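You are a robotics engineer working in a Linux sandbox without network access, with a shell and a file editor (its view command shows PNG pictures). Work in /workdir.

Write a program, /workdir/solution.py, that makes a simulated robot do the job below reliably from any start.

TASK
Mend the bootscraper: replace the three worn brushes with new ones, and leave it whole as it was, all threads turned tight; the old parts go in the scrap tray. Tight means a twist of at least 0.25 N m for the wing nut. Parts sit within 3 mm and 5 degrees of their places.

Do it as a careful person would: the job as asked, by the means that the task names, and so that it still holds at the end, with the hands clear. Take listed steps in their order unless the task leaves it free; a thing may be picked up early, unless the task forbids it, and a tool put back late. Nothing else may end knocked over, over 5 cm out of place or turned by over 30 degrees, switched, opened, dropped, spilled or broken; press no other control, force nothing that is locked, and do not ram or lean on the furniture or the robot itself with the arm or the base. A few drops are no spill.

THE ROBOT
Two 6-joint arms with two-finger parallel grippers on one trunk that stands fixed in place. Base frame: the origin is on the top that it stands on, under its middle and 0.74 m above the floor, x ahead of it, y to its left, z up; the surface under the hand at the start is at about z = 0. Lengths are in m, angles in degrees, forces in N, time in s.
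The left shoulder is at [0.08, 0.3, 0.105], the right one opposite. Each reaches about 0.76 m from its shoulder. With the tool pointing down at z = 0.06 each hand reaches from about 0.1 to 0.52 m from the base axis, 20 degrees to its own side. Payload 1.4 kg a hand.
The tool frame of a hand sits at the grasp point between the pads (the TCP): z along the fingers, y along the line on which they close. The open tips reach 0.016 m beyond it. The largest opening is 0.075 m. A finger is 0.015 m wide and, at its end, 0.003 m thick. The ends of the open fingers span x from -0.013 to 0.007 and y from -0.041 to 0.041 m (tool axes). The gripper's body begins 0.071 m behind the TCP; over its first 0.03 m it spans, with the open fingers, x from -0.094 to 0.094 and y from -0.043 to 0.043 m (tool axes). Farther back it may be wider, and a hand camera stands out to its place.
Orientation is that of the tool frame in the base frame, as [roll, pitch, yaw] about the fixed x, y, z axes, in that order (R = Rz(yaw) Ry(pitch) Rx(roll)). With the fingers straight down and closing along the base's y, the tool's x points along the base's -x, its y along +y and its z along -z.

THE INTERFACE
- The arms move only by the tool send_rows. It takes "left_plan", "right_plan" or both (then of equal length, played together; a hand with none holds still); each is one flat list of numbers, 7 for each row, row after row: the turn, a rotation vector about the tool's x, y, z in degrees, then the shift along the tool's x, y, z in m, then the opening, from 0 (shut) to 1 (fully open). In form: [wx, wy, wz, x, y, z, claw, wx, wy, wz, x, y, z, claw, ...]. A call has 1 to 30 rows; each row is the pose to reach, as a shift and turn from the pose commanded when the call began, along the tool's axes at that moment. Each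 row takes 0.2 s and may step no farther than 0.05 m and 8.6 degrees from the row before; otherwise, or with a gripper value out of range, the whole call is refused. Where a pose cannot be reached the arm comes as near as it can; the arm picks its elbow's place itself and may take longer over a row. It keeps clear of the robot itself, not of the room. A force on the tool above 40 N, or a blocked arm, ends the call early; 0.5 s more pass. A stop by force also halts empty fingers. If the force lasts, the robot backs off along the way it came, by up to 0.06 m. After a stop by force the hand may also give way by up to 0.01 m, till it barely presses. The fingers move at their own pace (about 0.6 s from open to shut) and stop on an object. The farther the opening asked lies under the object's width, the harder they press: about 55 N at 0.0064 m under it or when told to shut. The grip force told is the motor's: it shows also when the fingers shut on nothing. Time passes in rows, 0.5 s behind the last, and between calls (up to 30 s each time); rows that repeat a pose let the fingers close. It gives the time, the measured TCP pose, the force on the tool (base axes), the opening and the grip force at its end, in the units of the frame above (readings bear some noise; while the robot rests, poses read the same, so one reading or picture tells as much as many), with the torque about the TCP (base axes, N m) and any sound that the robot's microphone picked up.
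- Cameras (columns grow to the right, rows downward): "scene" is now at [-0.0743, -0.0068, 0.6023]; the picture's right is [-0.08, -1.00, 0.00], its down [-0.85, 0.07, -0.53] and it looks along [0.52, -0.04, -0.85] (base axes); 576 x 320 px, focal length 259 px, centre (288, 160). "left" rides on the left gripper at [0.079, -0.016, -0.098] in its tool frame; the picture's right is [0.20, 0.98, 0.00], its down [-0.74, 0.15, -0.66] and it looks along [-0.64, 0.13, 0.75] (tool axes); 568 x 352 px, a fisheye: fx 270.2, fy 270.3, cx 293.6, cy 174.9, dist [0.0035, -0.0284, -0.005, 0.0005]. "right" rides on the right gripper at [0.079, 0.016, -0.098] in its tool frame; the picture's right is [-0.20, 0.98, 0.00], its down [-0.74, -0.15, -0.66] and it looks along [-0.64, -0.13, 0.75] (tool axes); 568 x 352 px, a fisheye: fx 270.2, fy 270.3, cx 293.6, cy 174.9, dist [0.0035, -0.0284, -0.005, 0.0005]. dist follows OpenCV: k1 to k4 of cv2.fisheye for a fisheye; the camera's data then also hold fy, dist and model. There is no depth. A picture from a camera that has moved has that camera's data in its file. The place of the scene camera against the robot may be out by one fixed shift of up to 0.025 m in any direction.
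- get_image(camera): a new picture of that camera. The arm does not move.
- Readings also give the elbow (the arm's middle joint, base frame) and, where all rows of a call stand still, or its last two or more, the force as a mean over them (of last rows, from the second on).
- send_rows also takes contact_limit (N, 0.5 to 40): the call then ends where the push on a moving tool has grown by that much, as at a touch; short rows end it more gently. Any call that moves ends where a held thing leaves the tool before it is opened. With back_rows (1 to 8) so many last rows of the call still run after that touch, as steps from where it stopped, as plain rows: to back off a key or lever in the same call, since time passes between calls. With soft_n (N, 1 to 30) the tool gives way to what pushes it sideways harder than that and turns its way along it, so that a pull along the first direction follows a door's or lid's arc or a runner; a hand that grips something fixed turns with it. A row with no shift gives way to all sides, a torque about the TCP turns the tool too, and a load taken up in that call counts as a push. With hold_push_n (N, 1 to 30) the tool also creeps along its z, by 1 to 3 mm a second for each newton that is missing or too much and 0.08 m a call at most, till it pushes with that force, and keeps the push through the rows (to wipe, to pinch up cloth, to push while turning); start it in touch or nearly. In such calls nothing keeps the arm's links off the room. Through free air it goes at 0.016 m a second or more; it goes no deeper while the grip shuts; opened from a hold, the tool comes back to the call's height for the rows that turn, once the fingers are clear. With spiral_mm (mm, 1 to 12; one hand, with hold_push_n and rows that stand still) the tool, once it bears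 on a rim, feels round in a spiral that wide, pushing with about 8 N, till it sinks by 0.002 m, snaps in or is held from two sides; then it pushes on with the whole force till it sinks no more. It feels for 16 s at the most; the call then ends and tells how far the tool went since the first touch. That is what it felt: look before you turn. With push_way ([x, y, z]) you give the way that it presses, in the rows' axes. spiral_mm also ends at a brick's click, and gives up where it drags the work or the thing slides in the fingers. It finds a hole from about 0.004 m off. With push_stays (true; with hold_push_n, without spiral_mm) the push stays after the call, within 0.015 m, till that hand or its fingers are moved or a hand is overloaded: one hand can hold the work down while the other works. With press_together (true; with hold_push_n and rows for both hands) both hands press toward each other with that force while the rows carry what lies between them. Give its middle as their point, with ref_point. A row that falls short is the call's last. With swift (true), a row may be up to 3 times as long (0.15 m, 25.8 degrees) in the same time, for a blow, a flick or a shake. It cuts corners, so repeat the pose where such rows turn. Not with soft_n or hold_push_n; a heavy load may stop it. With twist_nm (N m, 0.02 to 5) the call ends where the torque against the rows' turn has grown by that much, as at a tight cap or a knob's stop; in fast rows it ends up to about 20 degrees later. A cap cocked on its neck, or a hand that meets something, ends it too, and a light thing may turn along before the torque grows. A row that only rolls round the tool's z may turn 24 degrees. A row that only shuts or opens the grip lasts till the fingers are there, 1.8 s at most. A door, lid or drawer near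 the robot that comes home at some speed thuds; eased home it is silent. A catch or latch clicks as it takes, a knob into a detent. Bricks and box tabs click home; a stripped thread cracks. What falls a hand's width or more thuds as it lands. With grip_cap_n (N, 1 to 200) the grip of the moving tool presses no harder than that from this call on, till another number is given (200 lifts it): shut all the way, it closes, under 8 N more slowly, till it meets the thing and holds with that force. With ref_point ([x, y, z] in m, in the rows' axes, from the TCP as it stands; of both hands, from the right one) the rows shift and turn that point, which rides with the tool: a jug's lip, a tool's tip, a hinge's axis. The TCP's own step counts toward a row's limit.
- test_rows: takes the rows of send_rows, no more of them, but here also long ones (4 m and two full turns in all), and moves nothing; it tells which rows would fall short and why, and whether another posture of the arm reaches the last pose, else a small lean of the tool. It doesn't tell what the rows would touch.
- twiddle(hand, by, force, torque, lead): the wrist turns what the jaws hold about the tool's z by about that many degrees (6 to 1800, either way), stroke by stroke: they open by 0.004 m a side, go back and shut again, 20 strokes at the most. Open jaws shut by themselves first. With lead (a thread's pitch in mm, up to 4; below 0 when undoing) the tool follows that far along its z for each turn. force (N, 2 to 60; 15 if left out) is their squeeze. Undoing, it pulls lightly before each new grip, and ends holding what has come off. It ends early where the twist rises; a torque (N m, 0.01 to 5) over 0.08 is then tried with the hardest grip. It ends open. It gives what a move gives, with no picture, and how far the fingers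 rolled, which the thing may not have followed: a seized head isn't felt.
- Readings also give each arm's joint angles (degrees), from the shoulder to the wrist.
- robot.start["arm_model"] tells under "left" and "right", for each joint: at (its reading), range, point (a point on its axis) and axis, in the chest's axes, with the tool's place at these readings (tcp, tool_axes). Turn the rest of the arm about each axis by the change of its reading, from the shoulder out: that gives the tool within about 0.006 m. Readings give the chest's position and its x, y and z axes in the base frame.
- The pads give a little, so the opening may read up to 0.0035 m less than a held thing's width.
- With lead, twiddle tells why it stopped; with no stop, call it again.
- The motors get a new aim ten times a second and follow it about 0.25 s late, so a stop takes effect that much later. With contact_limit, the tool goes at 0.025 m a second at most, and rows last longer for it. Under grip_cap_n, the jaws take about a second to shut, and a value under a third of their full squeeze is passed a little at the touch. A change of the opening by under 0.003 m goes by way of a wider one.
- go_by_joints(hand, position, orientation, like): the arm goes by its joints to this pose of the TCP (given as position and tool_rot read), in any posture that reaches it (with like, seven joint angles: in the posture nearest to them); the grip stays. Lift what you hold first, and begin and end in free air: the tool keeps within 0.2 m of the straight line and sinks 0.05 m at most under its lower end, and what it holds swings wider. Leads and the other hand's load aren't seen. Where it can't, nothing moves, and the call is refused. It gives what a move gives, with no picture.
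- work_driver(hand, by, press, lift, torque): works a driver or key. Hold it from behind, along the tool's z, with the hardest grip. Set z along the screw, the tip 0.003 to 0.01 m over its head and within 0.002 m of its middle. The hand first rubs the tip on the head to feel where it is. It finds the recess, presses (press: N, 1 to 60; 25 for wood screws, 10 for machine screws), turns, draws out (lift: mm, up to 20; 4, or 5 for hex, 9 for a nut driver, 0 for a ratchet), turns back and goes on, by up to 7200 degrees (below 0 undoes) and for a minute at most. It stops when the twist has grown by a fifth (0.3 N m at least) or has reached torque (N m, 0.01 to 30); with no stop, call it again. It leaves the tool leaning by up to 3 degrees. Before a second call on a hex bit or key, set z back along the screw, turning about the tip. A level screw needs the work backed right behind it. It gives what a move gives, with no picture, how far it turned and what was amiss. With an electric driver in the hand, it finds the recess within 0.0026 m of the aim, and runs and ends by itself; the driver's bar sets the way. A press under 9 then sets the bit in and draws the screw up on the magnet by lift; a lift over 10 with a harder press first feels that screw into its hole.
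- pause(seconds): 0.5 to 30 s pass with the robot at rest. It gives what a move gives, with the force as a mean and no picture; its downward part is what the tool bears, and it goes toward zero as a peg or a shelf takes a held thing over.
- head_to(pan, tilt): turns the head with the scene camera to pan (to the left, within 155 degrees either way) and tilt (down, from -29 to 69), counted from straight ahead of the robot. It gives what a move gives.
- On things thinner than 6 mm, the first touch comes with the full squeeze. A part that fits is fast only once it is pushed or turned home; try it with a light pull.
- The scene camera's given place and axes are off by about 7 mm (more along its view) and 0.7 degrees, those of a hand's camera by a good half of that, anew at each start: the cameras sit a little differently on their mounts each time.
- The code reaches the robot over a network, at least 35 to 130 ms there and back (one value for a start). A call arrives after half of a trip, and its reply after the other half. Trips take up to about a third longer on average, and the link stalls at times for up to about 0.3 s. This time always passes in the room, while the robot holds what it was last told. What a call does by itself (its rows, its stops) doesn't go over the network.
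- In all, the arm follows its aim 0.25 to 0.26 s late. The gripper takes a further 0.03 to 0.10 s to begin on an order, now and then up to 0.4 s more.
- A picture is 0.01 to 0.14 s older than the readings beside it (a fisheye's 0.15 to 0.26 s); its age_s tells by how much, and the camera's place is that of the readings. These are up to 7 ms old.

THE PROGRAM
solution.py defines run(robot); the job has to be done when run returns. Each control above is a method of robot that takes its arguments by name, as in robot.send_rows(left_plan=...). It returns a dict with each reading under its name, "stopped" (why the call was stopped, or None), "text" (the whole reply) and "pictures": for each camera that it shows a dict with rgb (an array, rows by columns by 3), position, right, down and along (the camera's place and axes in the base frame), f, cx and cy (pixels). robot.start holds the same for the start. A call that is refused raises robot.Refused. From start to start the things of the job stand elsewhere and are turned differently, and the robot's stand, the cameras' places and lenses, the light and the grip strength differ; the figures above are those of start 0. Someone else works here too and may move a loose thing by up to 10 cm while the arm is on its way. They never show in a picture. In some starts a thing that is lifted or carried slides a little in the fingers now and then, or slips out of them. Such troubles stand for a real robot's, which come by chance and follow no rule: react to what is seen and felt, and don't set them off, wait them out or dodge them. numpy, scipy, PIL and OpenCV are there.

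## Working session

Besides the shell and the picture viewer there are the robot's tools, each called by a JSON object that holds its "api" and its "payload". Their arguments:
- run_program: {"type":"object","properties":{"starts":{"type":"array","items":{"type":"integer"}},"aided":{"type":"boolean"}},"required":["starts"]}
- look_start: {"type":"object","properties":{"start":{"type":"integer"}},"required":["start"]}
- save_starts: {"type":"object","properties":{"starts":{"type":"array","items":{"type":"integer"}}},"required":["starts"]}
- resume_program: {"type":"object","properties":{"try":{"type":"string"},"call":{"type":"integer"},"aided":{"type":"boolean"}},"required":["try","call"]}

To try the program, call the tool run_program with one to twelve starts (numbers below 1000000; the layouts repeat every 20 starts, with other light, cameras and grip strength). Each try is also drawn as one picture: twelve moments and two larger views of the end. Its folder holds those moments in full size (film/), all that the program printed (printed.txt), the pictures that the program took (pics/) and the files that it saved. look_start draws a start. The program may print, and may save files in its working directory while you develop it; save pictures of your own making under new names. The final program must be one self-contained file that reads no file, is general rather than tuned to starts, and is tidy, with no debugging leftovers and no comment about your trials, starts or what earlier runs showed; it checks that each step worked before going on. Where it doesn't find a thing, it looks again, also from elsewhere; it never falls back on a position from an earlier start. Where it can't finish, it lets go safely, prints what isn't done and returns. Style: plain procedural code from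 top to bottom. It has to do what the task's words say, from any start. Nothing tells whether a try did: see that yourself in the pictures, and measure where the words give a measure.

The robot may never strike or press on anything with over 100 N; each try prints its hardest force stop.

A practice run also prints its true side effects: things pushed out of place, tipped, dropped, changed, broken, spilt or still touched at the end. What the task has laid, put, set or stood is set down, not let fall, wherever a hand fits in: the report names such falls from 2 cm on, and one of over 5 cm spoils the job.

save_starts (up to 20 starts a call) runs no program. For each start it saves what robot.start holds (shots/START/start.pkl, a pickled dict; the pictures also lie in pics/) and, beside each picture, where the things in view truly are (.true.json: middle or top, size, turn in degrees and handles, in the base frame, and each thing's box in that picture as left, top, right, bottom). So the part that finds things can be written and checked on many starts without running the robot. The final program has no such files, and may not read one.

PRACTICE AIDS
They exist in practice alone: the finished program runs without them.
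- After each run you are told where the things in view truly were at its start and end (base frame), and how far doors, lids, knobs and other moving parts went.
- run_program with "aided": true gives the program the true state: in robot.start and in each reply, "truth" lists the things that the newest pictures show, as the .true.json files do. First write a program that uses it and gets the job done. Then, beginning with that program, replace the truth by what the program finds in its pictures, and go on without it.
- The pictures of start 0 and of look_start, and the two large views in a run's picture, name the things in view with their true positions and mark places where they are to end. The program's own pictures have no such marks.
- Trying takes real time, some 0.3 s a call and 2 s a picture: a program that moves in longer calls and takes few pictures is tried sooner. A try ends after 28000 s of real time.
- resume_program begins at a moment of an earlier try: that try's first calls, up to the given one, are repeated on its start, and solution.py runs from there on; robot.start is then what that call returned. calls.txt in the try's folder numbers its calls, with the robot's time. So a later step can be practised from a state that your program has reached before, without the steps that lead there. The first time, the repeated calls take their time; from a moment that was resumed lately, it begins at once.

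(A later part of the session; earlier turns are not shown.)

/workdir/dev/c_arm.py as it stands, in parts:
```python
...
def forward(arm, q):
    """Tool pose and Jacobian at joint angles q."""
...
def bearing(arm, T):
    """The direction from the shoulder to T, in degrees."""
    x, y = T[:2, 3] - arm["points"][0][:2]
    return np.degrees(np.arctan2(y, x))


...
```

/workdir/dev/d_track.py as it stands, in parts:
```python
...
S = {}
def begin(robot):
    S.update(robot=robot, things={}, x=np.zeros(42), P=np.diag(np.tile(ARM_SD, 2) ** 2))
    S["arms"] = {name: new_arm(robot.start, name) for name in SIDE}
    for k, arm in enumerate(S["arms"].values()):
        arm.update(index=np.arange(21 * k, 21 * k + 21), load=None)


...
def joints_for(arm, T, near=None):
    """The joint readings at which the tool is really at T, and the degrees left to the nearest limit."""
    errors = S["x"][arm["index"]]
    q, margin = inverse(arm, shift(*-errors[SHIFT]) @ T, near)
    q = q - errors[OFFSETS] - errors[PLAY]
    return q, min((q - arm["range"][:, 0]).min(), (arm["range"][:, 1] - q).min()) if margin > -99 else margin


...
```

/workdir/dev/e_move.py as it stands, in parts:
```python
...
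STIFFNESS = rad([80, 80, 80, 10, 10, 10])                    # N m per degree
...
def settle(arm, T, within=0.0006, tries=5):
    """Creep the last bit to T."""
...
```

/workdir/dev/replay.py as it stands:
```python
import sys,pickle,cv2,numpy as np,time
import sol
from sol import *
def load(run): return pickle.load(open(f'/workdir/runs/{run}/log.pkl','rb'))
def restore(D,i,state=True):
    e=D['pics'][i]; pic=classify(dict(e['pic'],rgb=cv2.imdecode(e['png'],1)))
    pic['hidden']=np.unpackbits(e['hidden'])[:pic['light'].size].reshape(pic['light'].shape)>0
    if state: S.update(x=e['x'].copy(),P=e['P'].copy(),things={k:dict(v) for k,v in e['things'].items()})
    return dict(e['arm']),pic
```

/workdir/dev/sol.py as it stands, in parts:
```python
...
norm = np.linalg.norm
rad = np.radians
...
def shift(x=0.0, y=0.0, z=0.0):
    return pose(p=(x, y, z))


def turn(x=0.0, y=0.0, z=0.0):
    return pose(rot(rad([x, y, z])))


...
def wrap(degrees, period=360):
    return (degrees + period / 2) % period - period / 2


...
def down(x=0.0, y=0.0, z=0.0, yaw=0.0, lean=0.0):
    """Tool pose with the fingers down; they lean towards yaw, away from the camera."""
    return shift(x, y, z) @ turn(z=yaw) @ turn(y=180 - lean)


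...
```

```bash
cd /workdir/dev
python3 - <<'E'
from replay import *
for r in ('006_start5','005_start0'):
  for m in load(r)['moves']:
    if m['stop']: print(m['stop'])
E
echo; sed -n '22,42p' ../runs/006_start2/log.txt | cut -c1-170; echo; tail -n 32 ../runs/006_start2/log.txt | cut -c1-170; echo;  sed -n '14,52p' ../runs/006_start0/log.txt | cut -c1-170; grep -c UP ../runs/006_start2/log.txt;  grep -B3 UP ../runs/006_start0/log.txt | cut -c1-170
```

```text
stopped in row 2 (right hand): the held thing left the tool; the commanded pose is now the measured one
stopped in row 15 (right hand): the force on the tool passed its limit at 42 N (the readings are from after the stop); the commanded pose is now the measured one
stopped in row 25 (right hand): the force on the tool passed its limit at 41 N (the readings are from after the stop); the commanded pose is now the measured one
stopped in row 3 (right hand): the held thing left the tool; the commanded pose is now the measured one
stopped in row 1 (right hand): the held thing left the tool; the commanded pose is now the measured one
stopped in row 1 (right hand): the held thing left the tool; the commanded pose is now the measured one

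   fit 0.96 surprise 3.5 [ 0.2  0.6 -0.5] [ 0.  -0.  -0.2]
t13 r [ 384.8 -110.2  105.7] yaw 89.8 z [-0.2 10.1] lag [ 0.1  0.9 -0.9  0.9  0.3 -0.3] F [2.7 1.1 0.3] Mz 0.05 gap 74.9 0.1   
t14 r [ 384.3 -110.5  106.8] yaw 89.8 z [-0.2  9.8] lag [-0.1 -0.3  0.3  0.  -0.2 -0.1] F [-4.8 -2.1 -2.6] Mz 0.01 gap 74.9 0.1   
t14 r [ 384.8 -111.   106.8] yaw 89.7 z [-0.2  9.9] lag [ 0.1 -0.3 -0.4  0.5 -0.2  0.1] F [-0.5  0.   2.1] Mz -0.01 gap 74.9 0.0   
t15 r [ 385.  -109.7  106.6] yaw 89.9 z [-0. 10.] lag [-0.1 -0.3 -0.4  0.6 -0.2  0.2] F [ 0.  -0.9  1.1] Mz 0.0 gap 74.9 0.2   
t16 r [ 386.  -111.2  106.8] yaw 89.9 z [-0. 10.] lag [-0.  -0.3 -0.5  0.7 -0.2  0.1] F [-1.1 -1.1 -0.7] Mz 0.0 gap 74.9 0.1   
t19 r [ 385.6 -110.9  105.2] yaw 89.8 z [-0.2  9.9] lag [ 0.  -0.2 -0.4  0.6 -0.2  0.2] F [-2.8 -1.  -0.4] Mz 0.02 gap 15.8 28.8 {'grip_cap_n': 30}  
t20 r [ 383.8 -109.7  105.7] yaw 109.8 z [-3.8  9.5] lag [-0.2  0.5 -0.3 -0.4  0.1  0.7] F [5.1 2.1 2.5] Mz -0.06 gap 15.8 29.0   
      TRUE [('wing ', [0.385, 0.094, 0.097], -90.0, 0), ('wing ', [0.385, -0.11, 0.097], -70.0, 0), ('boots', [0.385, -0.008, 0.05], -90.0, 0)]
t21 r [ 384.3 -109.9  105.7] yaw 110.4 z [-3.7  9.5] lag [-0.3  0.4 -0.2 -0.5  0.2  0.1] F [1.9 1.6 0.3] Mz 0.0 gap 74.9 0.0 {'grip_cap_n': 200}  
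t22 r [ 384.6 -110.7  131.5] yaw 110.3 z [-3.6  9.1] lag [-0.2 -0.6  0.6 -0.2 -0.3 -0.4] F [-6.3 -3.4 -2.5] Mz 0.02 gap 74.9 0.0   
t25 r [ 385.2 -109.8  129.1] yaw 29.9 z [16.5  9.8] lag [ 0.2  0.9 -0.5  0.5 -0.4 -0. ] F [1.1 0.5 0.3] Mz 0.04 gap 74.9 0.0   
PHOTO 5 right
t27 r [411.2 -93.7 130.6] yaw 30.6 z [16.8  9.8] lag [-0.  -0.2  0.3 -0.3 -0.4  0.1] F [-2.9 -2.2 -2.7] Mz -0.03 gap 0.0 46.5   
t28 r [411.4 -95.  108.6] yaw 29.9 z [16.7  9.6] lag [ 0.3  0.8 -0.3  0.2 -0.1  0. ] F [0.2 1.6 0. ] Mz 0.02 gap 0.0 46.1   
t34 r [ 369.1 -117.4  111.3] yaw 30.1 z [11.   7.1] lag [-0.3 -1.4  1.6  6.2 -0.9 -0.2] F [-6.6 -4.5  2.3] Mz 0.07 gap 0.0 45.8   
      TRUE [('wing ', [0.385, 0.094, 0.097], -90.0, 0), ('wing ', [0.385, -0.109, 0.098], 52.0, 0), ('boots', [0.385, -0.008, 0.05], -90.0, 0)]
t41 r [ 377.3 -116.   116.6] yaw 30.3 z [12.9  7.4] lag [-0.4 -1.4  1.1  4.9 -0.3 -0.5] F [-3.8 -3.9  3. ] Mz 0.05 gap 0.0 45.9   
      TRUE [('wing ', [0.385, 0.095, 0.097], -90.0, 0), ('wing ', [0.385, -0.109, 0.098], 82.0, 0), ('boots', [0.385, -0.007, 0.05], -90.0, 0)]
t48 r [ 379.2 -118.8  116.5] yaw 30.2 z [12.8  6.2] lag [-0.5 -0.7  0.7  5.3  0.7 -0.5] F [-2.4 -3.4  2.6] Mz 0.03 gap 0.0 45.6   
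      TRUE [('wing ', [0.385, 0.095, 0.097], -90.0, 0), ('wing ', [0.385, -0.109, 0.098], 135.0, 0), ('boots', [0.385, -0.007, 0.05], -90.0, 0)]

t300 r [ 385.5 -109.3  122.3] yaw -65.1 z [ 4.3 -8.9] lag [ 0.2 -0.4 -1.   0.4  0.2 -0.1] F [-0.7  0.5  0.7] Mz -0.01 gap 74.9 0.0   
t301 r [ 384.3 -109.9  119.6] yaw -65.0 z [ 4.1 -9. ] lag [ 0.2 -0.4 -0.6  0.2  0.2 -0.2] F [-0.1  1.   2.2] Mz -0.01 gap 74.9 0.2   
t304 r [ 385.2 -109.1  118.8] yaw -65.3 z [ 4.1 -8.9] lag [ 0.2 -0.3 -0.6  0.   0.1  0.1] F [-0.3 -0.1  0.2] Mz -0.02 gap 14.8 26.1 {'grip_cap_n': 30}  
t310 r [ 384.2 -110.5  119.8] yaw 114.5 z [-4.7  8.7] lag [-0.2  0.9 -0.6 -0.   0.2  0.5] F [0.1 0.  0.7] Mz -0.04 gap 14.8 26.6   
      TRUE [('wing ', [0.385, 0.094, 0.097], -90.0, 0), ('wing ', [0.385, -0.11, 0.105], -44.0, 0), ('boots', [0.385, -0.008, 0.05], -90.0, 0)]
t311 r [ 383.9 -111.6  124.1] yaw 114.6 z [-4.2  9. ] lag [-0.3  1.1  0.3 -0.2 -0.1  0.1] F [-1.4 -0.3 -3. ] Mz -0.04 gap 14.8 26.7   
      TRUE [('wing ', [0.385, 0.094, 0.097], -90.0, 0), ('wing ', [0.385, -0.11, 0.109], -44.0, 1), ('boots', [0.385, -0.008, 0.05], -90.0, 0)]
UP 0.00431679280635866
PHOTO 19 right
t312 r [ 383.  -111.8  143.8] yaw 114.7 z [-4.3  8.7] lag [-0.1 -0.5  0.6 -0.3  0.   0.1] F [-6.2 -3.2 -3.9] Mz 0.0 gap 14.8 26.9   
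PHOTO 20 right
      TRUE [('wing ', [0.385, 0.094, 0.097], -90.0, 0), ('wing ', [0.384, -0.11, 0.129], -44.0, 1)]
t315 r [ 220.5 -149.2  140.3] yaw 30.4 z [8.6 4.9] lag [-0.1  0.8 -0.8  0.5 -0.3 -0.3] F [3.2 2.2 2. ] Mz 0.08 gap 14.8 26.6   
PHOTO 21 right
t317 r [ 200.4 -149.6   31.6] yaw 30.5 z [8.5 5.2] lag [-0.4 -0.5 -0.8  0.6 -0.6 -0.7] F [ 1.3 -1.   1.3] Mz 0.02 gap 14.8 26.7   
PHOTO 22 right
      TRUE [('wing ', [0.385, 0.094, 0.097], -90.0, 0), ('wing ', [0.2, -0.148, 0.018], -128.0, 0)]
t319 r [ 199.7 -149.4   24.7] yaw 30.5 z [8.4 5.2] lag [-0.2 -1.  -1.6  2.1 -0.6 -0.5] F [ 1.8 -0.3  9.4] Mz 0.0 gap 14.8 26.5   
      TRUE [('wing ', [0.385, 0.094, 0.097], -90.0, 0), ('wing ', [0.199, -0.148, 0.011], -128.0, 0)]
t320 r [ 200.9 -148.1   20.2] yaw 30.3 z [8.5 5.3] lag [-0.2 -0.4 -1.   0.6 -0.7 -0.4] F [0.1 0.2 2.1] Mz 0.0 gap 74.9 0.1 {'grip_cap_n': 200}  
      TRUE [('wing ', [0.385, 0.094, 0.097], -90.0, 0), ('wing ', [0.199, -0.148, 0.011], -128.0, 0)]
PHOTO 23 right
t321 r [ 198.4 -149.2   59.8] yaw 30.4 z [8.3 5.1] lag [ 0.   0.5  0.6 -0.4 -0.6 -0.2] F [-0.5  0.9 -1.9] Mz 0.02 gap 74.9 0.1   
PHOTO 24 right
t324 r [ 200.3 -150.1   38.9] yaw -15.1 z [ 9.4 -2.6] lag [ 0.1 -0.2 -0.4  0.1 -0.5 -0.1] F [-1.3  0.6  1.4] Mz 0.01 gap 74.9 0.1   
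PHOTO 25 right
t326 r [ 199.3 -150.3   40.3] yaw 30.2 z [8.3 4.9] lag [-0.3  0.   0.4  0.6  0.3  0.3] F [-1.8 -1.6 -0.8] Mz -0.08 gap 74.9 0.0   
PHOTO 26 right
t329 r [ 200.5 -150.5   41.3] yaw 120.1 z [-4.8  8.6] lag [-0.3  0.3 -0.5 -0.3  0.5  0.4] F [1.6 2.6 1.8] Mz -0.05 gap 74.9 0.1   
PHOTO 27 right
t332 r [ 200.5 -149.8  140.2] yaw 30.4 z [8.4 5.1] lag [ 0.   0.6  0.4 -0.5 -0.6 -0.7] F [-0.7  0.2 -1.6] Mz 0.04 gap 74.9 0.1   
PHOTO 28 right

t11 r [385.2  -8.2 136.1] yaw 89.6 z [ 0.7 10.5] lag [-0.2 -0.4 -0.1  0.1  0.3  0.5] F [-7.1 -6.4 -3.6] Mz -0.02 gap 75.0 0.1   
PHOTO 3 right
  see base
   fit 0.88 surprise 2.8 [1.8 1.  2.1] [0.3 0.1 0.2]
[ 0.7148  0.1018  0.3393  0.8134  3.3394 -6.0768 -0.0994  0.0085  0.0112  0.0072  0.1783  0.0124 -0.0025  0.0039 -0.0007  0.0018  0.0002 -0.003  -0.0002  0.0009  0.0014]
t12 r [385.4  -7.1 106.1] yaw 89.8 z [0.  9.9] lag [-0.2  0.7 -0.7  0.5  0.4  0.4] F [5.7 4.2 2.9] Mz -0.03 gap 75.0 0.0   
PHOTO 4 right
  see base
   fit 0.98 surprise 0.8 [ 0.7 -0.1 -0.3] [-0.   0.1  0. ]
t13 r [386.4  -8.1 105.6] yaw 89.7 z [0.1 9.9] lag [ 0.1  0.8 -0.6  0.3  0.5  0.4] F [ 0.6  0.5 -0.4] Mz -0.02 gap 75.0 0.1   
t14 r [384.6  -7.1 106. ] yaw 90.0 z [-0.2 10.3] lag [-0.2  0.7 -0.3 -0.5  0.1  0.3] F [2.5 2.  0.6] Mz 0.01 gap 75.0 0.0   
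t15 r [384.3  -8.4 105.2] yaw 89.9 z [-0.3  9.9] lag [-0.2 -0.4  0.8 -0.6 -0.4  0.2] F [-4.5 -3.6 -3.5] Mz 0.04 gap 75.0 0.0   
t16 r [385.9  -7.4 109.6] yaw 90.0 z [0.4 9.9] lag [-0.  -0.4 -0.1 -0.1 -0.1  0.2] F [-2.4 -2.8 -0.6] Mz 0.01 gap 75.0 0.1   
t16 r [384.6  -7.1 106.8] yaw 90.0 z [-0.1 10.2] lag [ 0.2  0.2 -0.2  0.2  0.   0.1] F [4.6 3.3 2.5] Mz -0.01 gap 75.0 0.0   
t20 r [385.5  -8.  105.5] yaw 89.9 z [-0.1 10.1] lag [ 0.1  0.3 -0.   0.   0.1  0. ] F [-4.4 -3.9 -0.5] Mz 0.04 gap 16.0 27.2 {'grip_cap_n': 30}  
t22 r [382.9  -6.9 105.8] yaw 121.4 z [-5.7  8.5] lag [-0.1  0.6 -0.5 -0.2  0.1  0.8] F [-0.5  0.6  0.8] Mz -0.09 gap 16.0 26.5   
      TRUE [('wing ', [0.385, -0.005, 0.097], -59.0, 0), ('wing ', [0.385, -0.21, 0.097], -90.0, 0), ('boots', [0.385, -0.108, 0.05], -90.0, 0)]
t23 r [382.7  -6.9 105. ] yaw 121.7 z [-5.8  8.3] lag [-0.   0.7 -0.5 -0.1  0.2  0.5] F [3.3 3.  1.9] Mz 0.0 gap 74.5 0.0 {'grip_cap_n': 200}  
t24 r [386.3  -8.3 127.3] yaw 121.9 z [-3.8  9.7] lag [ 0.1  1.1 -0.5  0.4 -0.3  0.4] F [1.3 1.6 0.5] Mz 0.0 gap 74.7 0.1   
t27 r [385.6  -8.7 126.9] yaw 41.8 z [14.2 12.5] lag [ 0.2  1.  -0.4  0.4 -0.2 -0.4] F [-0.5 -0.5 -0.9] Mz 0.04 gap 74.7 0.1   
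PHOTO 5 right
t28 r [407.4  13.  133.3] yaw 41.8 z [14.6 13.2] lag [ 0.  -0.5  0.  -0.1  0.2 -0.3] F [-6.2 -4.4 -3.6] Mz 0.01 gap 0.0 42.1   
t29 r [407.5  11.  104.7] yaw 41.6 z [14.1 12.4] lag [ 0.2  1.1  0.   0.2 -0.3 -0.2] F [5.5 4.3 2.8] Mz 0.05 gap 0.0 41.3   
t36 r [378.2 -10.9 117. ] yaw 41.8 z [11.1 10.9] lag [-0.2 -1.6  0.9  4.5 -1.1 -0.3] F [-7.4 -6.9  0.2] Mz 0.07 gap 0.0 41.8   
      TRUE [('wing ', [0.385, -0.005, 0.098], 52.0, 0), ('wing ', [0.385, -0.209, 0.097], -90.0, 0), ('boots', [0.385, -0.107, 0.05], -90.0, 0)]
t42 r [383.2 -10.2 117.5] yaw 41.7 z [12.  10.8] lag [-0.3 -1.2  0.9  3.5 -0.4 -0.3] F [-5.  -3.9  0.8] Mz -0.02 gap 0.0 41.9   
      TRUE [('wing ', [0.385, -0.005, 0.098], 62.0, 0), ('wing ', [0.385, -0.209, 0.097], -90.0, 0), ('boots', [0.385, -0.107, 0.05], -90.0, 0)]
t49 r [392.2  -3.3 118.5] yaw 42.0 z [13.7 12.3] lag [-0.4 -1.   1.2  0.6 -0.5 -0.7] F [-0.1 -0.8 -1. ] Mz 0.08 gap 0.0 42.3   
      TRUE [('wing ', [0.385, -0.005, 0.098], 93.0, 0), ('wing ', [0.385, -0.209, 0.097], -90.0, 0), ('boots', [0.385, -0.107, 0.05], -90.0, 0)]
t50 r [401.5  -0.2 139. ] yaw 41.7 z [14.6 13.3] lag [ 0.3 -1.   1.4 -0.9  0.1  0.3] F [-5.8 -4.8 -3.7] Mz 0.0 gap 0.0 42.1   
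t51 r [387.1  -8.7 130.7] yaw 41.7 z [7.7 6.7] lag [-0.4 -0.4 -0.  -0.2 -0.3 -0.5] F [-5.8 -5.5 -3. ] Mz 0.02 gap 75.0 0.1   
PHOTO 6 right
  see base
   fit 0.88 surprise 1.0 [-0.9 -0.7 -0.4] [-0.1  0.1 -0.1]
      TRUE [('wing ', [0.385, -0.005, 0.098], 93.0, 0), ('wing ', [0.385, -0.209, 0.097], -90.0, 0)]
t53 r [384.1  -8.7 118.8] yaw 92.5 z [-1.2  9.4] lag [-0.2  0.8  0.2 -0.6  0.2  0.4] F [6.3 5.3 2.5] Mz -0.08 gap 75.0 0.0   
t54 r [386.3  -9.4 109.9] yaw 92.4 z [-0.7  9.4] lag [-0.1  0.8 -0.   0.1 -0.2  0.4] F [7.6 6.8 3. ] Mz 0.0 gap 75.0 0.0   
PHOTO 7 right
  see base
12
      TRUE [('wing ', [0.385, -0.005, 0.098], 126.0, 0), ('wing ', [0.385, -0.209, 0.097], -90.0, 0), ('boots', [0.385, -0.107, 0.05], -90.0, 0)]
t64 r [383.6  -7.5 116.5] yaw 126.6 z [-6.   8.5] lag [-0.2  1.3  1.1 -0.6 -0.1  0.3] F [ 2.1  1.6 -2.5] Mz -0.08 gap 16.0 27.6   
      TRUE [('wing ', [0.385, -0.005, 0.098], 126.0, 0), ('wing ', [0.385, -0.209, 0.097], -90.0, 0), ('boots', [0.385, -0.107, 0.05], -90.0, 0)]
UP 0.0008762526302319301
--
      TRUE [('wing ', [0.385, -0.005, 0.098], -56.0, 0), ('wing ', [0.385, -0.209, 0.097], -90.0, 0), ('boots', [0.385, -0.107, 0.05], -90.0, 0)]
t86 r [385.8  -8.6 113.2] yaw 125.8 z [-6.   7.9] lag [-0.3  1.8  0.8 -0.6  0.4  0.3] F [ 4.1  2.  -2.4] Mz -0.06 gap 16.0 26.9   
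      TRUE [('wing ', [0.385, -0.005, 0.098], -56.0, 0), ('wing ', [0.385, -0.209, 0.097], -90.0, 0), ('boots', [0.385, -0.107, 0.05], -90.0, 0)]
UP 0.0004972955529722184
--
      TRUE [('wing ', [0.385, -0.005, 0.099], 104.0, 0), ('wing ', [0.385, -0.209, 0.097], -90.0, 0), ('boots', [0.385, -0.107, 0.05], -90.0, 0)]
t109 r [385.3  -8.6 116.8] yaw 125.7 z [-5.9  8.2] lag [-0.2  1.7  0.4 -0.1  0.2  0.3] F [-1.1 -1.5 -6.3] Mz -0.06 gap 14.8 26.1   
      TRUE [('wing ', [0.385, -0.005, 0.099], 104.0, 0), ('wing ', [0.385, -0.209, 0.097], -90.0, 0), ('boots', [0.385, -0.107, 0.05], -90.0, 0)]
UP 0.00048145540102034756
--
      TRUE [('wing ', [0.385, -0.005, 0.099], 139.0, 0), ('wing ', [0.385, -0.209, 0.097], -90.0, 0), ('boots', [0.385, -0.107, 0.05], -90.0, 0)]
t132 r [386.9  -5.2 122.8] yaw 126.1 z [-5.2  9.2] lag [-0.2  1.5 -0.2  0.1 -0.   0.1] F [2.5 2.1 0.1] Mz -0.03 gap 0.0 30.9   
      TRUE [('wing ', [0.385, -0.005, 0.099], 139.0, 0), ('wing ', [0.385, -0.209, 0.097], -90.0, 0), ('boots', [0.385, -0.107, 0.05], -90.0, 0)]
UP 0.004664341772786448
```

```bash
cd /workdir/dev
python3 - <<'E'
from replay import *
np.set_printoptions(precision=2,linewidth=200,suppress=True)
for r in ('006_start5','006_start2','006_start0'):
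    D=load(r); arm=D['S']['arms']['right']; M=D['moves']
    if r[-1]=='5': tail=M[-9:]; M=M[:-10]
    tau=np.array([forward(arm,m['q'])[1].T@np.r_[m['F'],m['M']] for m in M]); lag=np.array([m['q']-m['qs'] for m in M])
    for j in range(6):
        p=np.polyfit(rad(lag[:,j]),tau[:,j],1); print(r,j,p,'res deg',np.std(tau[:,j]/STIFFNESS[j]-lag[:,j]).round(2), np.abs(tau[:,j]/STIFFNESS[j]-lag[:,j]).max().round(2))
for m in tail: print(forward(arm,m['q'])[1].T@np.r_[m['F'],m['M']]/STIFFNESS, m['q']-m['qs'],m['q'])
E
python3 view.py 006_start2 3 1.5 5 18 20 22 23 24 25 26 28 raw crop=150,70,410,320
```

```text
006_start5 0 [33.5  -0.02] res deg 0.19 0.58
006_start5 1 [16.36  0.03] res deg 0.54 1.25
006_start5 2 [75.94 -0.27] res deg 0.35 1.04
006_start5 3 [12.28 -0.05] res deg 2.96 7.66
006_start5 4 [8.91 0.03] res deg 0.69 2.3
006_start5 5 [ 0.15 -0.02] res deg 0.54 1.56
006_start2 0 [35.82  0.01] res deg 0.18 0.56
006_start2 1 [15.52 -0.05] res deg 0.67 1.63
006_start2 2 [60.89 -0.03] res deg 0.6 1.81
006_start2 3 [ 8.13 -0.19] res deg 4.13 10.27
006_start2 4 [5.66 0.01] res deg 0.69 1.9
006_start2 5 [-1.3   0.03] res deg 0.75 1.95
006_start0 0 [23.17 -0.01] res deg 0.22 0.55
006_start0 1 [-8.05  0.05] res deg 1.01 1.94
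006_start0 2 [66.69 -0.25] res deg 0.83 1.87
006_start0 3 [13.06 -0.07] res deg 6.37 14.11
006_start0 4 [ 8.24 -0.  ] res deg 0.6 1.39
006_start0 5 [-0.31 -0.02] res deg 0.95 2.36
[ 0.1   0.44  0.89  3.59 -0.89  0.77] [-11.55  18.65 -20.33  10.08 -12.11 -95.97] [ 28.72   9.48  89.09  83.3   80.15 -84.18]
[-0.39 -0.53 -0.53  0.21  3.25 -1.03] [-2.34 -5.83 -8.71 -2.14 18.95 -7.34] [ 41.16 -14.53 125.67  45.79 111.75   7.62]
[-0.44 -0.2   0.04  1.73  2.85 -0.75] [-1.52 -8.39 -8.93  0.49 20.87 -6.29] [ 41.91 -15.3  127.04  45.54 113.59   8.55]
[-1.13 -0.77 -0.08  5.47  7.7  -1.83] [-0.92 -0.69 -0.5   5.58  6.46 -0.95] [ 40.99 -15.99 126.54  51.12 120.05   7.6 ]
[-3.46 -4.2  -4.44  0.53 27.88 -3.21] [-2.79 -3.83 -4.28 -0.44 26.91 -3.41] [ 40.71 -13.76 124.77  55.04 118.97  11.56]
[ 0.1  -0.58 -0.49  0.5   0.7  -0.13] [-4.53 -5.1  -5.64 -0.39 27.65 -3.88] [ 36.75 -13.99 127.12  55.54 125.48  53.72]
[-0.25 -0.2   0.13  2.34  1.1   0.19] [-5.55 -5.14 -5.01 -0.97 28.47 -6.05] [ 37.94 -13.7  127.66  49.52 120.54   8.31]
[-0.17 -0.19 -0.17  0.38  1.83 -0.01] [-6.09 -3.09 -4.52  0.15 27.76 -2.34] [ 42.09 -12.03 128.25  57.69 107.69 -72.76]
[ 0.02 -0.02 -0.28 -1.11  1.24 -0.48] [ 6.85 -1.94 -3.27  2.17 29.45  7.19] [ 50.34 -13.33 107.67  77.03 121.51  22.15]
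```

View /workdir/pics/m.png

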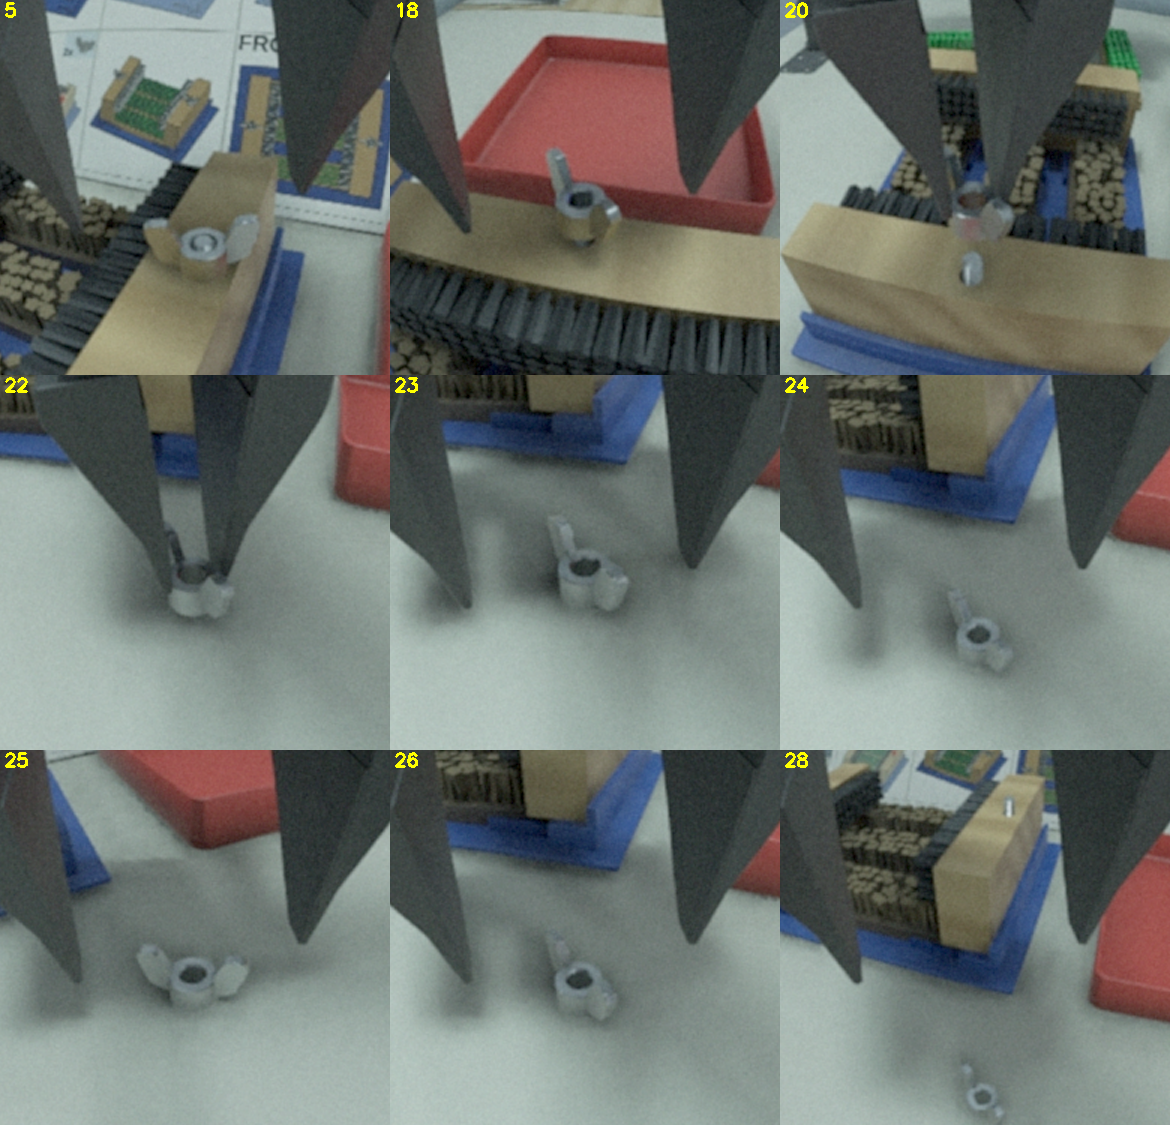

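```bash
cd /workdir/dev; python3 - <<'E'
from replay import *
import json,glob
np.set_printoptions(precision=2,linewidth=200,suppress=True)
class R: pass
for s in range(20):
    R.start=pickle.load(open(f'../shots/{s}/start.pkl','rb')); begin(R); arm=S['arms']['left']
    T={}
    for f in glob.glob(f'../shots/{s}/pics/*.true.json'):
        d=json.load(open(f)); d=d if isinstance(d,list) else d.get('things',d)
        for t in d: T[(t['name'],tuple(t['centre']))]=t
    b=[t for t in T.values() if t['name']=='bootscraper base'][0]['centre']
    out=[]
    for t in T.values():
        if t['name'].startswith('green'):
            G=shift(*t['centre'][:2],0)@turn(z=t['yaw']); r=norm(G[:2,3]-[.06,.3]); rel=wrap(t['yaw']-bearing(arm,G),180)
            best=max((joints_for(arm,G@turn(z=f)@down(o,0,.02,0,L))[1],L,o) for f in(0,180) for L in(0,15,30) for o in(-.03,0,.03))
            m0=[max(joints_for(arm,G@turn(z=f)@down(0,0,.02,0,L))[1] for f in (0,180)) for L in (0,15,30)]
            out.append('(%.2f %.2f r%.2f rel%4.0f m%3.0f/%3.0f/%3.0f best%3.0f)'%(*G[:2,3],r,rel,*m0,best[0]))
    print(s,b[:2],*out)
E
python3 - <<'E'
import json
print(json.dumps(json.load(open('/workdir/shots/0/pics/000_scene.true.json')))[:2500])
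E
```

```text
{"time_s": 0.0, "things": [{"name": "green sole brush", "centre": [0.144, 0.125, 0.019], "size": [0.184, 0.04, 0.038], "yaw": -178.0, "tilt": 0, "foot_top_z": [0.0, 0.038], "box": [217, 182, 237, 261]}, {"name": "green sole brush", "centre": [0.315, 0.211, 0.019], "size": [0.184, 0.04, 0.038], "yaw": -88.0, "tilt": 0, "foot_top_z": [0.0, 0.038], "box": [161, 145, 233, 170]}, {"name": "green sole brush", "centre": [0.505, 0.229, 0.019], "size": [0.184, 0.04, 0.038], "yaw": 151.0, "tilt": 0, "foot_top_z": [0.0, 0.038], "box": [174, 83, 220, 132]}, {"name": "black side brush", "centre": [0.385, -0.022, 0.054], "size": [0.056, 0.176, 0.064], "yaw": 90.0, "tilt": 0, "foot_top_z": [0.022, 0.086], "box": [269, 90, 295, 156]}, {"name": "black side brush", "centre": [0.385, -0.193, 0.054], "size": [0.056, 0.176, 0.064], "yaw": -90.0, "tilt": 0, "foot_top_z": [0.022, 0.086], "box": [330, 85, 366, 150]}, {"name": "wing nut", "centre": [0.385, -0.006, 0.097], "size": [0.04, 0.017, 0.022], "yaw": -90.0, "tilt": 0, "foot_top_z": [0.086, 0.108], "box": [267, 107, 283, 116]}, {"name": "wing nut", "centre": [0.385, -0.209, 0.097], "size": [0.04, 0.017, 0.022], "yaw": -90.0, "tilt": 0, "foot_top_z": [0.086, 0.108], "box": [347, 101, 363, 111]}, {"name": "worn brush", "centre": [0.323, -0.108, 0.027], "size": [0.184, 0.04, 0.038], "yaw": -90.0, "tilt": 0, "foot_top_z": [0.008, 0.046], "box": [288, 132, 347, 155]}, {"name": "worn brush", "centre": [0.385, -0.108, 0.027], "size": [0.184, 0.04, 0.038], "yaw": -90.0, "tilt": 0, "foot_top_z": [0.008, 0.046], "box": [294, 115, 338, 136]}, {"name": "worn brush", "centre": [0.447, -0.108, 0.027], "size": [0.184, 0.04, 0.038], "yaw": -90.0, "tilt": 0, "foot_top_z": [0.008, 0.046], "box": [291, 99, 334, 120]}, {"name": "scrap", "top":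 [0.395, -0.408, 0.004], "size": [0.224, 0.214], "yaw": -90.0}, {"name": "scrap tray", "centre": [0.395, -0.408, 0.018], "size": [0.23, 0.22, 0.035], "yaw": -90.0, "tilt": 0, "foot_top_z": [0.0, 0.035], "box": [367, 84, 440, 155]}, {"name": "bootscraper base", "centre": [0.385, -0.108, 0.05], "size": [0.27, 0.21, 0.099], "yaw": -90.0, "tilt": 0, "foot_top_z": [0.0, 0.099], "box": [264, 102, 368, 166]}, {"name": "leaflet", "centre": [0.639, -0.107, 0.133], "size": [0.42, 0.193, 0.265], "yaw": -90.0, "tilt": 0, "foot_top_z": [0.0, 0.265], "box": [226, 0, 378, 97]}]}Traceback (most recent call last):
  File "<stdin>", line 10, in <module>
KeyError: 'centre'
```

```bash
cd /workdir/dev; cat >> replay.py <<'E'
import json,glob
class R: pass
def shot(s):
    R.start=pickle.load(open(f'/workdir/shots/{s}/start.pkl','rb')); begin(R); T={}
    for f in glob.glob(f'/workdir/shots/{s}/pics/*.true.json'):
        for t in json.load(open(f))['things']:
            if 'centre' in t: T[(t['name'],tuple(t['centre']))]=t
    return list(T.values())
np.set_printoptions(precision=3,linewidth=200,suppress=True)
E
python3 - <<'E'
from replay import *
for s in range(20):
    T=shot(s); arm=S['arms']['left']
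    b=[t for t in T if t['name']=='bootscraper base'][0]['centre']
    out=[]
    for t in T:
        if t['name'].startswith('green'):
            G=shift(*t['centre'][:2],0)@turn(z=t['yaw']); r=norm(G[:2,3]-[.06,.3]); rel=wrap(t['yaw']-bearing(arm,G),180)
            best=max((joints_for(arm,G@turn(z=f)@down(o,0,.02,0,L))[1],L,o) for f in(0,180) for L in(0,15,30) for o in(-.03,0,.03))
            m0=[max(joints_for(arm,G@turn(z=f)@down(0,0,.02,0,L))[1] for f in (0,180)) for L in (0,15,30)]
            out.append('(%.2f %.2f r%.2f rel%4.0f m%3.0f/%3.0f/%3.0f b%3.0f)'%(*G[:2,3],r,rel,*m0,best[0]))
    print(s,b[:2],*out)
E
```

```text
0 [0.385, -0.108] (0.14 0.12 r0.19 rel  66 m 37/ 34/ 31 b 37) (0.32 0.21 r0.27 rel -69 m 37/ 41/ 42 b 46) (0.51 0.23 r0.45 rel -20 m 10/ 37/ 61 b 63)
1 [0.385, -0.108] (0.21 0.17 r0.20 rel  21 m 37/ 33/ 22 b 38) (0.37 0.20 r0.33 rel -80 m 34/ 36/ 30 b 37) (0.58 0.26 r0.52 rel  22 m-39/ 19/ 51 b 55)
2 [0.385, -0.008] (0.25 0.26 r0.20 rel  26 m 37/ 33/ 22 b 38) (0.42 0.33 r0.36 rel  83 m 31/ 33/ 28 b 34) (0.48 0.28 r0.43 rel -87 m 25/ 24/ 23 b 25)
3 [0.385, 0.192] (0.13 0.45 r0.16 rel  43 m 36/ 28/ 21 b 37) (0.36 0.46 r0.34 rel  59 m 32/ 41/ 50 b 52) (0.52 0.56 r0.53 rel -81 m-99/-99/-99 b-99)
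4 [0.385, 0.092] (0.24 0.41 r0.22 rel -89 m 37/ 29/ 16 b 37) (0.41 0.35 r0.35 rel  84 m 32/ 33/ 26 b 35) (0.55 0.45 r0.51 rel  74 m  5/  4/ 16 b 16)
5 [0.335, -0.058] (0.16 0.12 r0.21 rel  -5 m 37/ 34/ 22 b 40) (0.28 0.23 r0.23 rel -68 m 37/ 41/ 38 b 43) (0.47 0.26 r0.41 rel  12 m 20/ 43/ 64 b 64)
6 [0.385, -0.108] (0.38 0.13 r0.36 rel  34 m 28/ 45/ 55 b 61) (0.27 0.27 r0.21 rel  12 m 37/ 35/ 22 b 40) (0.48 0.27 r0.42 rel -35 m 19/ 39/ 58 b 59)
7 [0.335, -0.058] (0.24 0.20 r0.20 rel -48 m 37/ 35/ 28 b 39) (0.36 0.25 r0.30 rel -82 m 36/ 36/ 27 b 38) (0.47 0.33 r0.41 rel  87 m 27/ 27/ 24 b 28)
8 [0.385, 0.192] (0.16 0.50 r0.22 rel   2 m 37/ 37/ 24 b 43) (0.33 0.46 r0.31 rel  49 m 34/ 45/ 48 b 51) (0.45 0.49 r0.44 rel  69 m 20/ 28/ 35 b 37)
9 [0.385, -0.008] (0.25 0.24 r0.20 rel -16 m 37/ 32/ 21 b 38) (0.39 0.24 r0.34 rel -75 m 33/ 37/ 37 b 42) (0.54 0.33 r0.48 rel  79 m 15/ 16/ 19 b 21)
10 [0.385, -0.108] (0.33 0.16 r0.30 rel -66 m 35/ 42/ 46 b 49) (0.43 0.22 r0.38 rel -64 m 28/ 37/ 45 b 46) (0.14 0.13 r0.19 rel -10 m 37/ 32/ 20 b 37)
11 [0.385, -0.008] (0.34 0.25 r0.29 rel -75 m 36/ 39/ 35 b 41) (0.43 0.27 r0.37 rel -67 m 29/ 36/ 43 b 45) (0.23 0.26 r0.17 rel -88 m 33/ 30/ 14 b 35)
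12 [0.385, 0.092] (0.28 0.43 r0.25 rel -70 m 37/ 41/ 39 b 43) (0.41 0.39 r0.36 rel  75 m 31/ 36/ 37 b 41) (0.53 0.36 r0.47 rel  52 m  6/ 27/ 43 b 44)
13 [0.385, -0.108] (0.15 0.11 r0.21 rel   4 m 37/ 34/ 22 b 40) (0.42 0.17 r0.38 rel -80 m 29/ 32/ 31 b 35) (0.64 0.20 r0.59 rel -52 m-99/-99/-99 b-99)
14 [0.385, -0.108] (0.20 0.17 r0.19 rel -80 m 36/ 35/ 24 b 37) (0.34 0.15 r0.32 rel -69 m 34/ 40/ 43 b 47) (0.53 0.11 r0.51 rel   5 m-56/ 26/ 56 b 60)
15 [0.335, -0.108] (0.19 0.23 r0.14 rel -48 m 32/ 25/ 20 b 36) (0.36 0.10 r0.36 rel  40 m 29/ 44/ 56 b 60) (0.57 0.20 r0.52 rel -32 m-28/ 15/ 47 b 50)
16 [0.385, -0.108] (0.15 0.16 r0.17 rel  59 m 35/ 29/ 25 b 37) (0.30 0.30 r0.24 rel -88 m 37/ 30/ 18 b 38) (0.53 0.24 r0.47 rel  60 m  7/ 24/ 37 b 37)
17 [0.335, -0.058] (0.16 0.21 r0.14 rel -60 m 29/ 25/ 22 b 33) (0.38 0.36 r0.33 rel  72 m 33/ 39/ 40 b 45) (0.55 0.29 r0.49 rel -47 m-11/ 24/ 43 b 45)
18 [0.335, -0.058] (0.18 0.18 r0.17 rel  79 m 33/ 31/ 23 b 35) (0.33 0.22 r0.28 rel -86 m 37/ 32/ 22 b 38) (0.46 0.33 r0.40 rel -70 m 25/ 32/ 38 b 40)
19 [0.335, -0.108] (0.18 0.16 r0.19 rel -24 m 37/ 31/ 21 b 37) (0.35 0.21 r0.31 rel -51 m 34/ 45/ 48 b 51) (0.53 0.23 r0.48 rel  17 m-43/ 32/ 58 b 61)
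```

```bash
cd /workdir/dev; python3 - <<'E'
from replay import *
ims=[]
for s in range(20):
    T=shot(s); b=[t for t in T if t['name']=='bootscraper base'][0]['centre']
    l=[t for t in T if t['name']=='leaflet'][0]; print(s,b[:2],np.array(l['centre'][:2])-b[:2],l['yaw'],R.start['head pan, tilt'], end=' | ' if s%2==0 else '\n')
    if s in(3,4,8,13,14,15): ims.append(cv2.resize(R.start['pictures']['scene']['rgb'][:,:,::-1],None,fx=1.2,fy=1.2))
cv2.imwrite('../pics/m.png',np.vstack([np.hstack(ims[i:i+2]) for i in(0,2,4)]))
print({k:v for k,v in R.start['pictures']['scene'].items() if k!='rgb'})
arm=S['arms']['left']
for T in(down(.2,.44,.2,45),down(.2,.44,.17,45),down(.22,.42,.2,35,0)): print(joints_for(arm,T))
E
```

```text
0 [0.385, -0.108] [0.254 0.001] -90.0 [-4.6, 58.3] | 1 [0.385, -0.108] [ 0.254 -0.018] -88.0 [-9.7, 56.3]
2 [0.385, -0.008] [0.246 0.005] -93.0 [0.4, 59.6] | 3 [0.385, 0.192] [ 0.254 -0.003] -92.0 [28.6, 58.2]
4 [0.385, 0.092] [0.243 0.013] -92.0 [4.0, 52.9] | 5 [0.335, -0.058] [0.249 0.009] -93.0 [-1.5, 56.4]
6 [0.385, -0.108] [ 0.248 -0.061] -91.0 [-17.7, 65.1] | 7 [0.335, -0.058] [0.255 0.013] -92.0 [-11.7, 49.6]
8 [0.385, 0.192] [0.242 0.077] -91.0 [17.2, 50.4] | 9 [0.385, -0.008] [ 0.261 -0.02 ] -91.0 [-12.7, 52.2]
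10 [0.385, -0.108] [0.247 0.036] -93.0 [3.2, 63.2] | 11 [0.385, -0.008] [0.244 0.055] -86.0 [-1.4, 57.0]
12 [0.385, 0.092] [ 0.256 -0.076] -88.0 [18.6, 51.1] | 13 [0.385, -0.108] [ 0.255 -0.021] -91.0 [-11.5, 59.4]
14 [0.385, -0.108] [ 0.247 -0.109] -89.0 [-4.8, 54.0] | 15 [0.335, -0.108] [ 0.241 -0.12 ] -92.0 [-3.9, 57.3]
16 [0.385, -0.108] [ 0.249 -0.019] -89.0 [6.6, 64.2] | 17 [0.335, -0.058] [0.254 0.001] -90.0 [8.3, 48.4]
18 [0.335, -0.058] [0.242 0.033] -87.0 [-3.1, 61.9] | 19 [0.335, -0.108] [ 0.238 -0.017] -88.0 [-8.6, 60.9]
{'position': array([-0.079, -0.012,  0.599]), 'right': array([-0.15 , -0.989,  0.   ]), 'down': array([-0.864,  0.131, -0.487]), 'along': array([ 0.481, -0.073, -0.874]), 'f': 256.6, 'cx': 288.0, 'cy': 160.0, 'age_s': 0.053}
(array([-44.995,  -4.321,  91.468,  92.848,  89.998,   0.007]), np.float64(-4.84765936070977))
(array([-44.995,  -5.821,  99.83 ,  85.985,  89.998,   0.007]), np.float64(2.014981232859739))
(array([-36.523,  -3.897,  91.077,  92.814,  89.998,  -1.521]), np.float64(-4.814465761284026))
```

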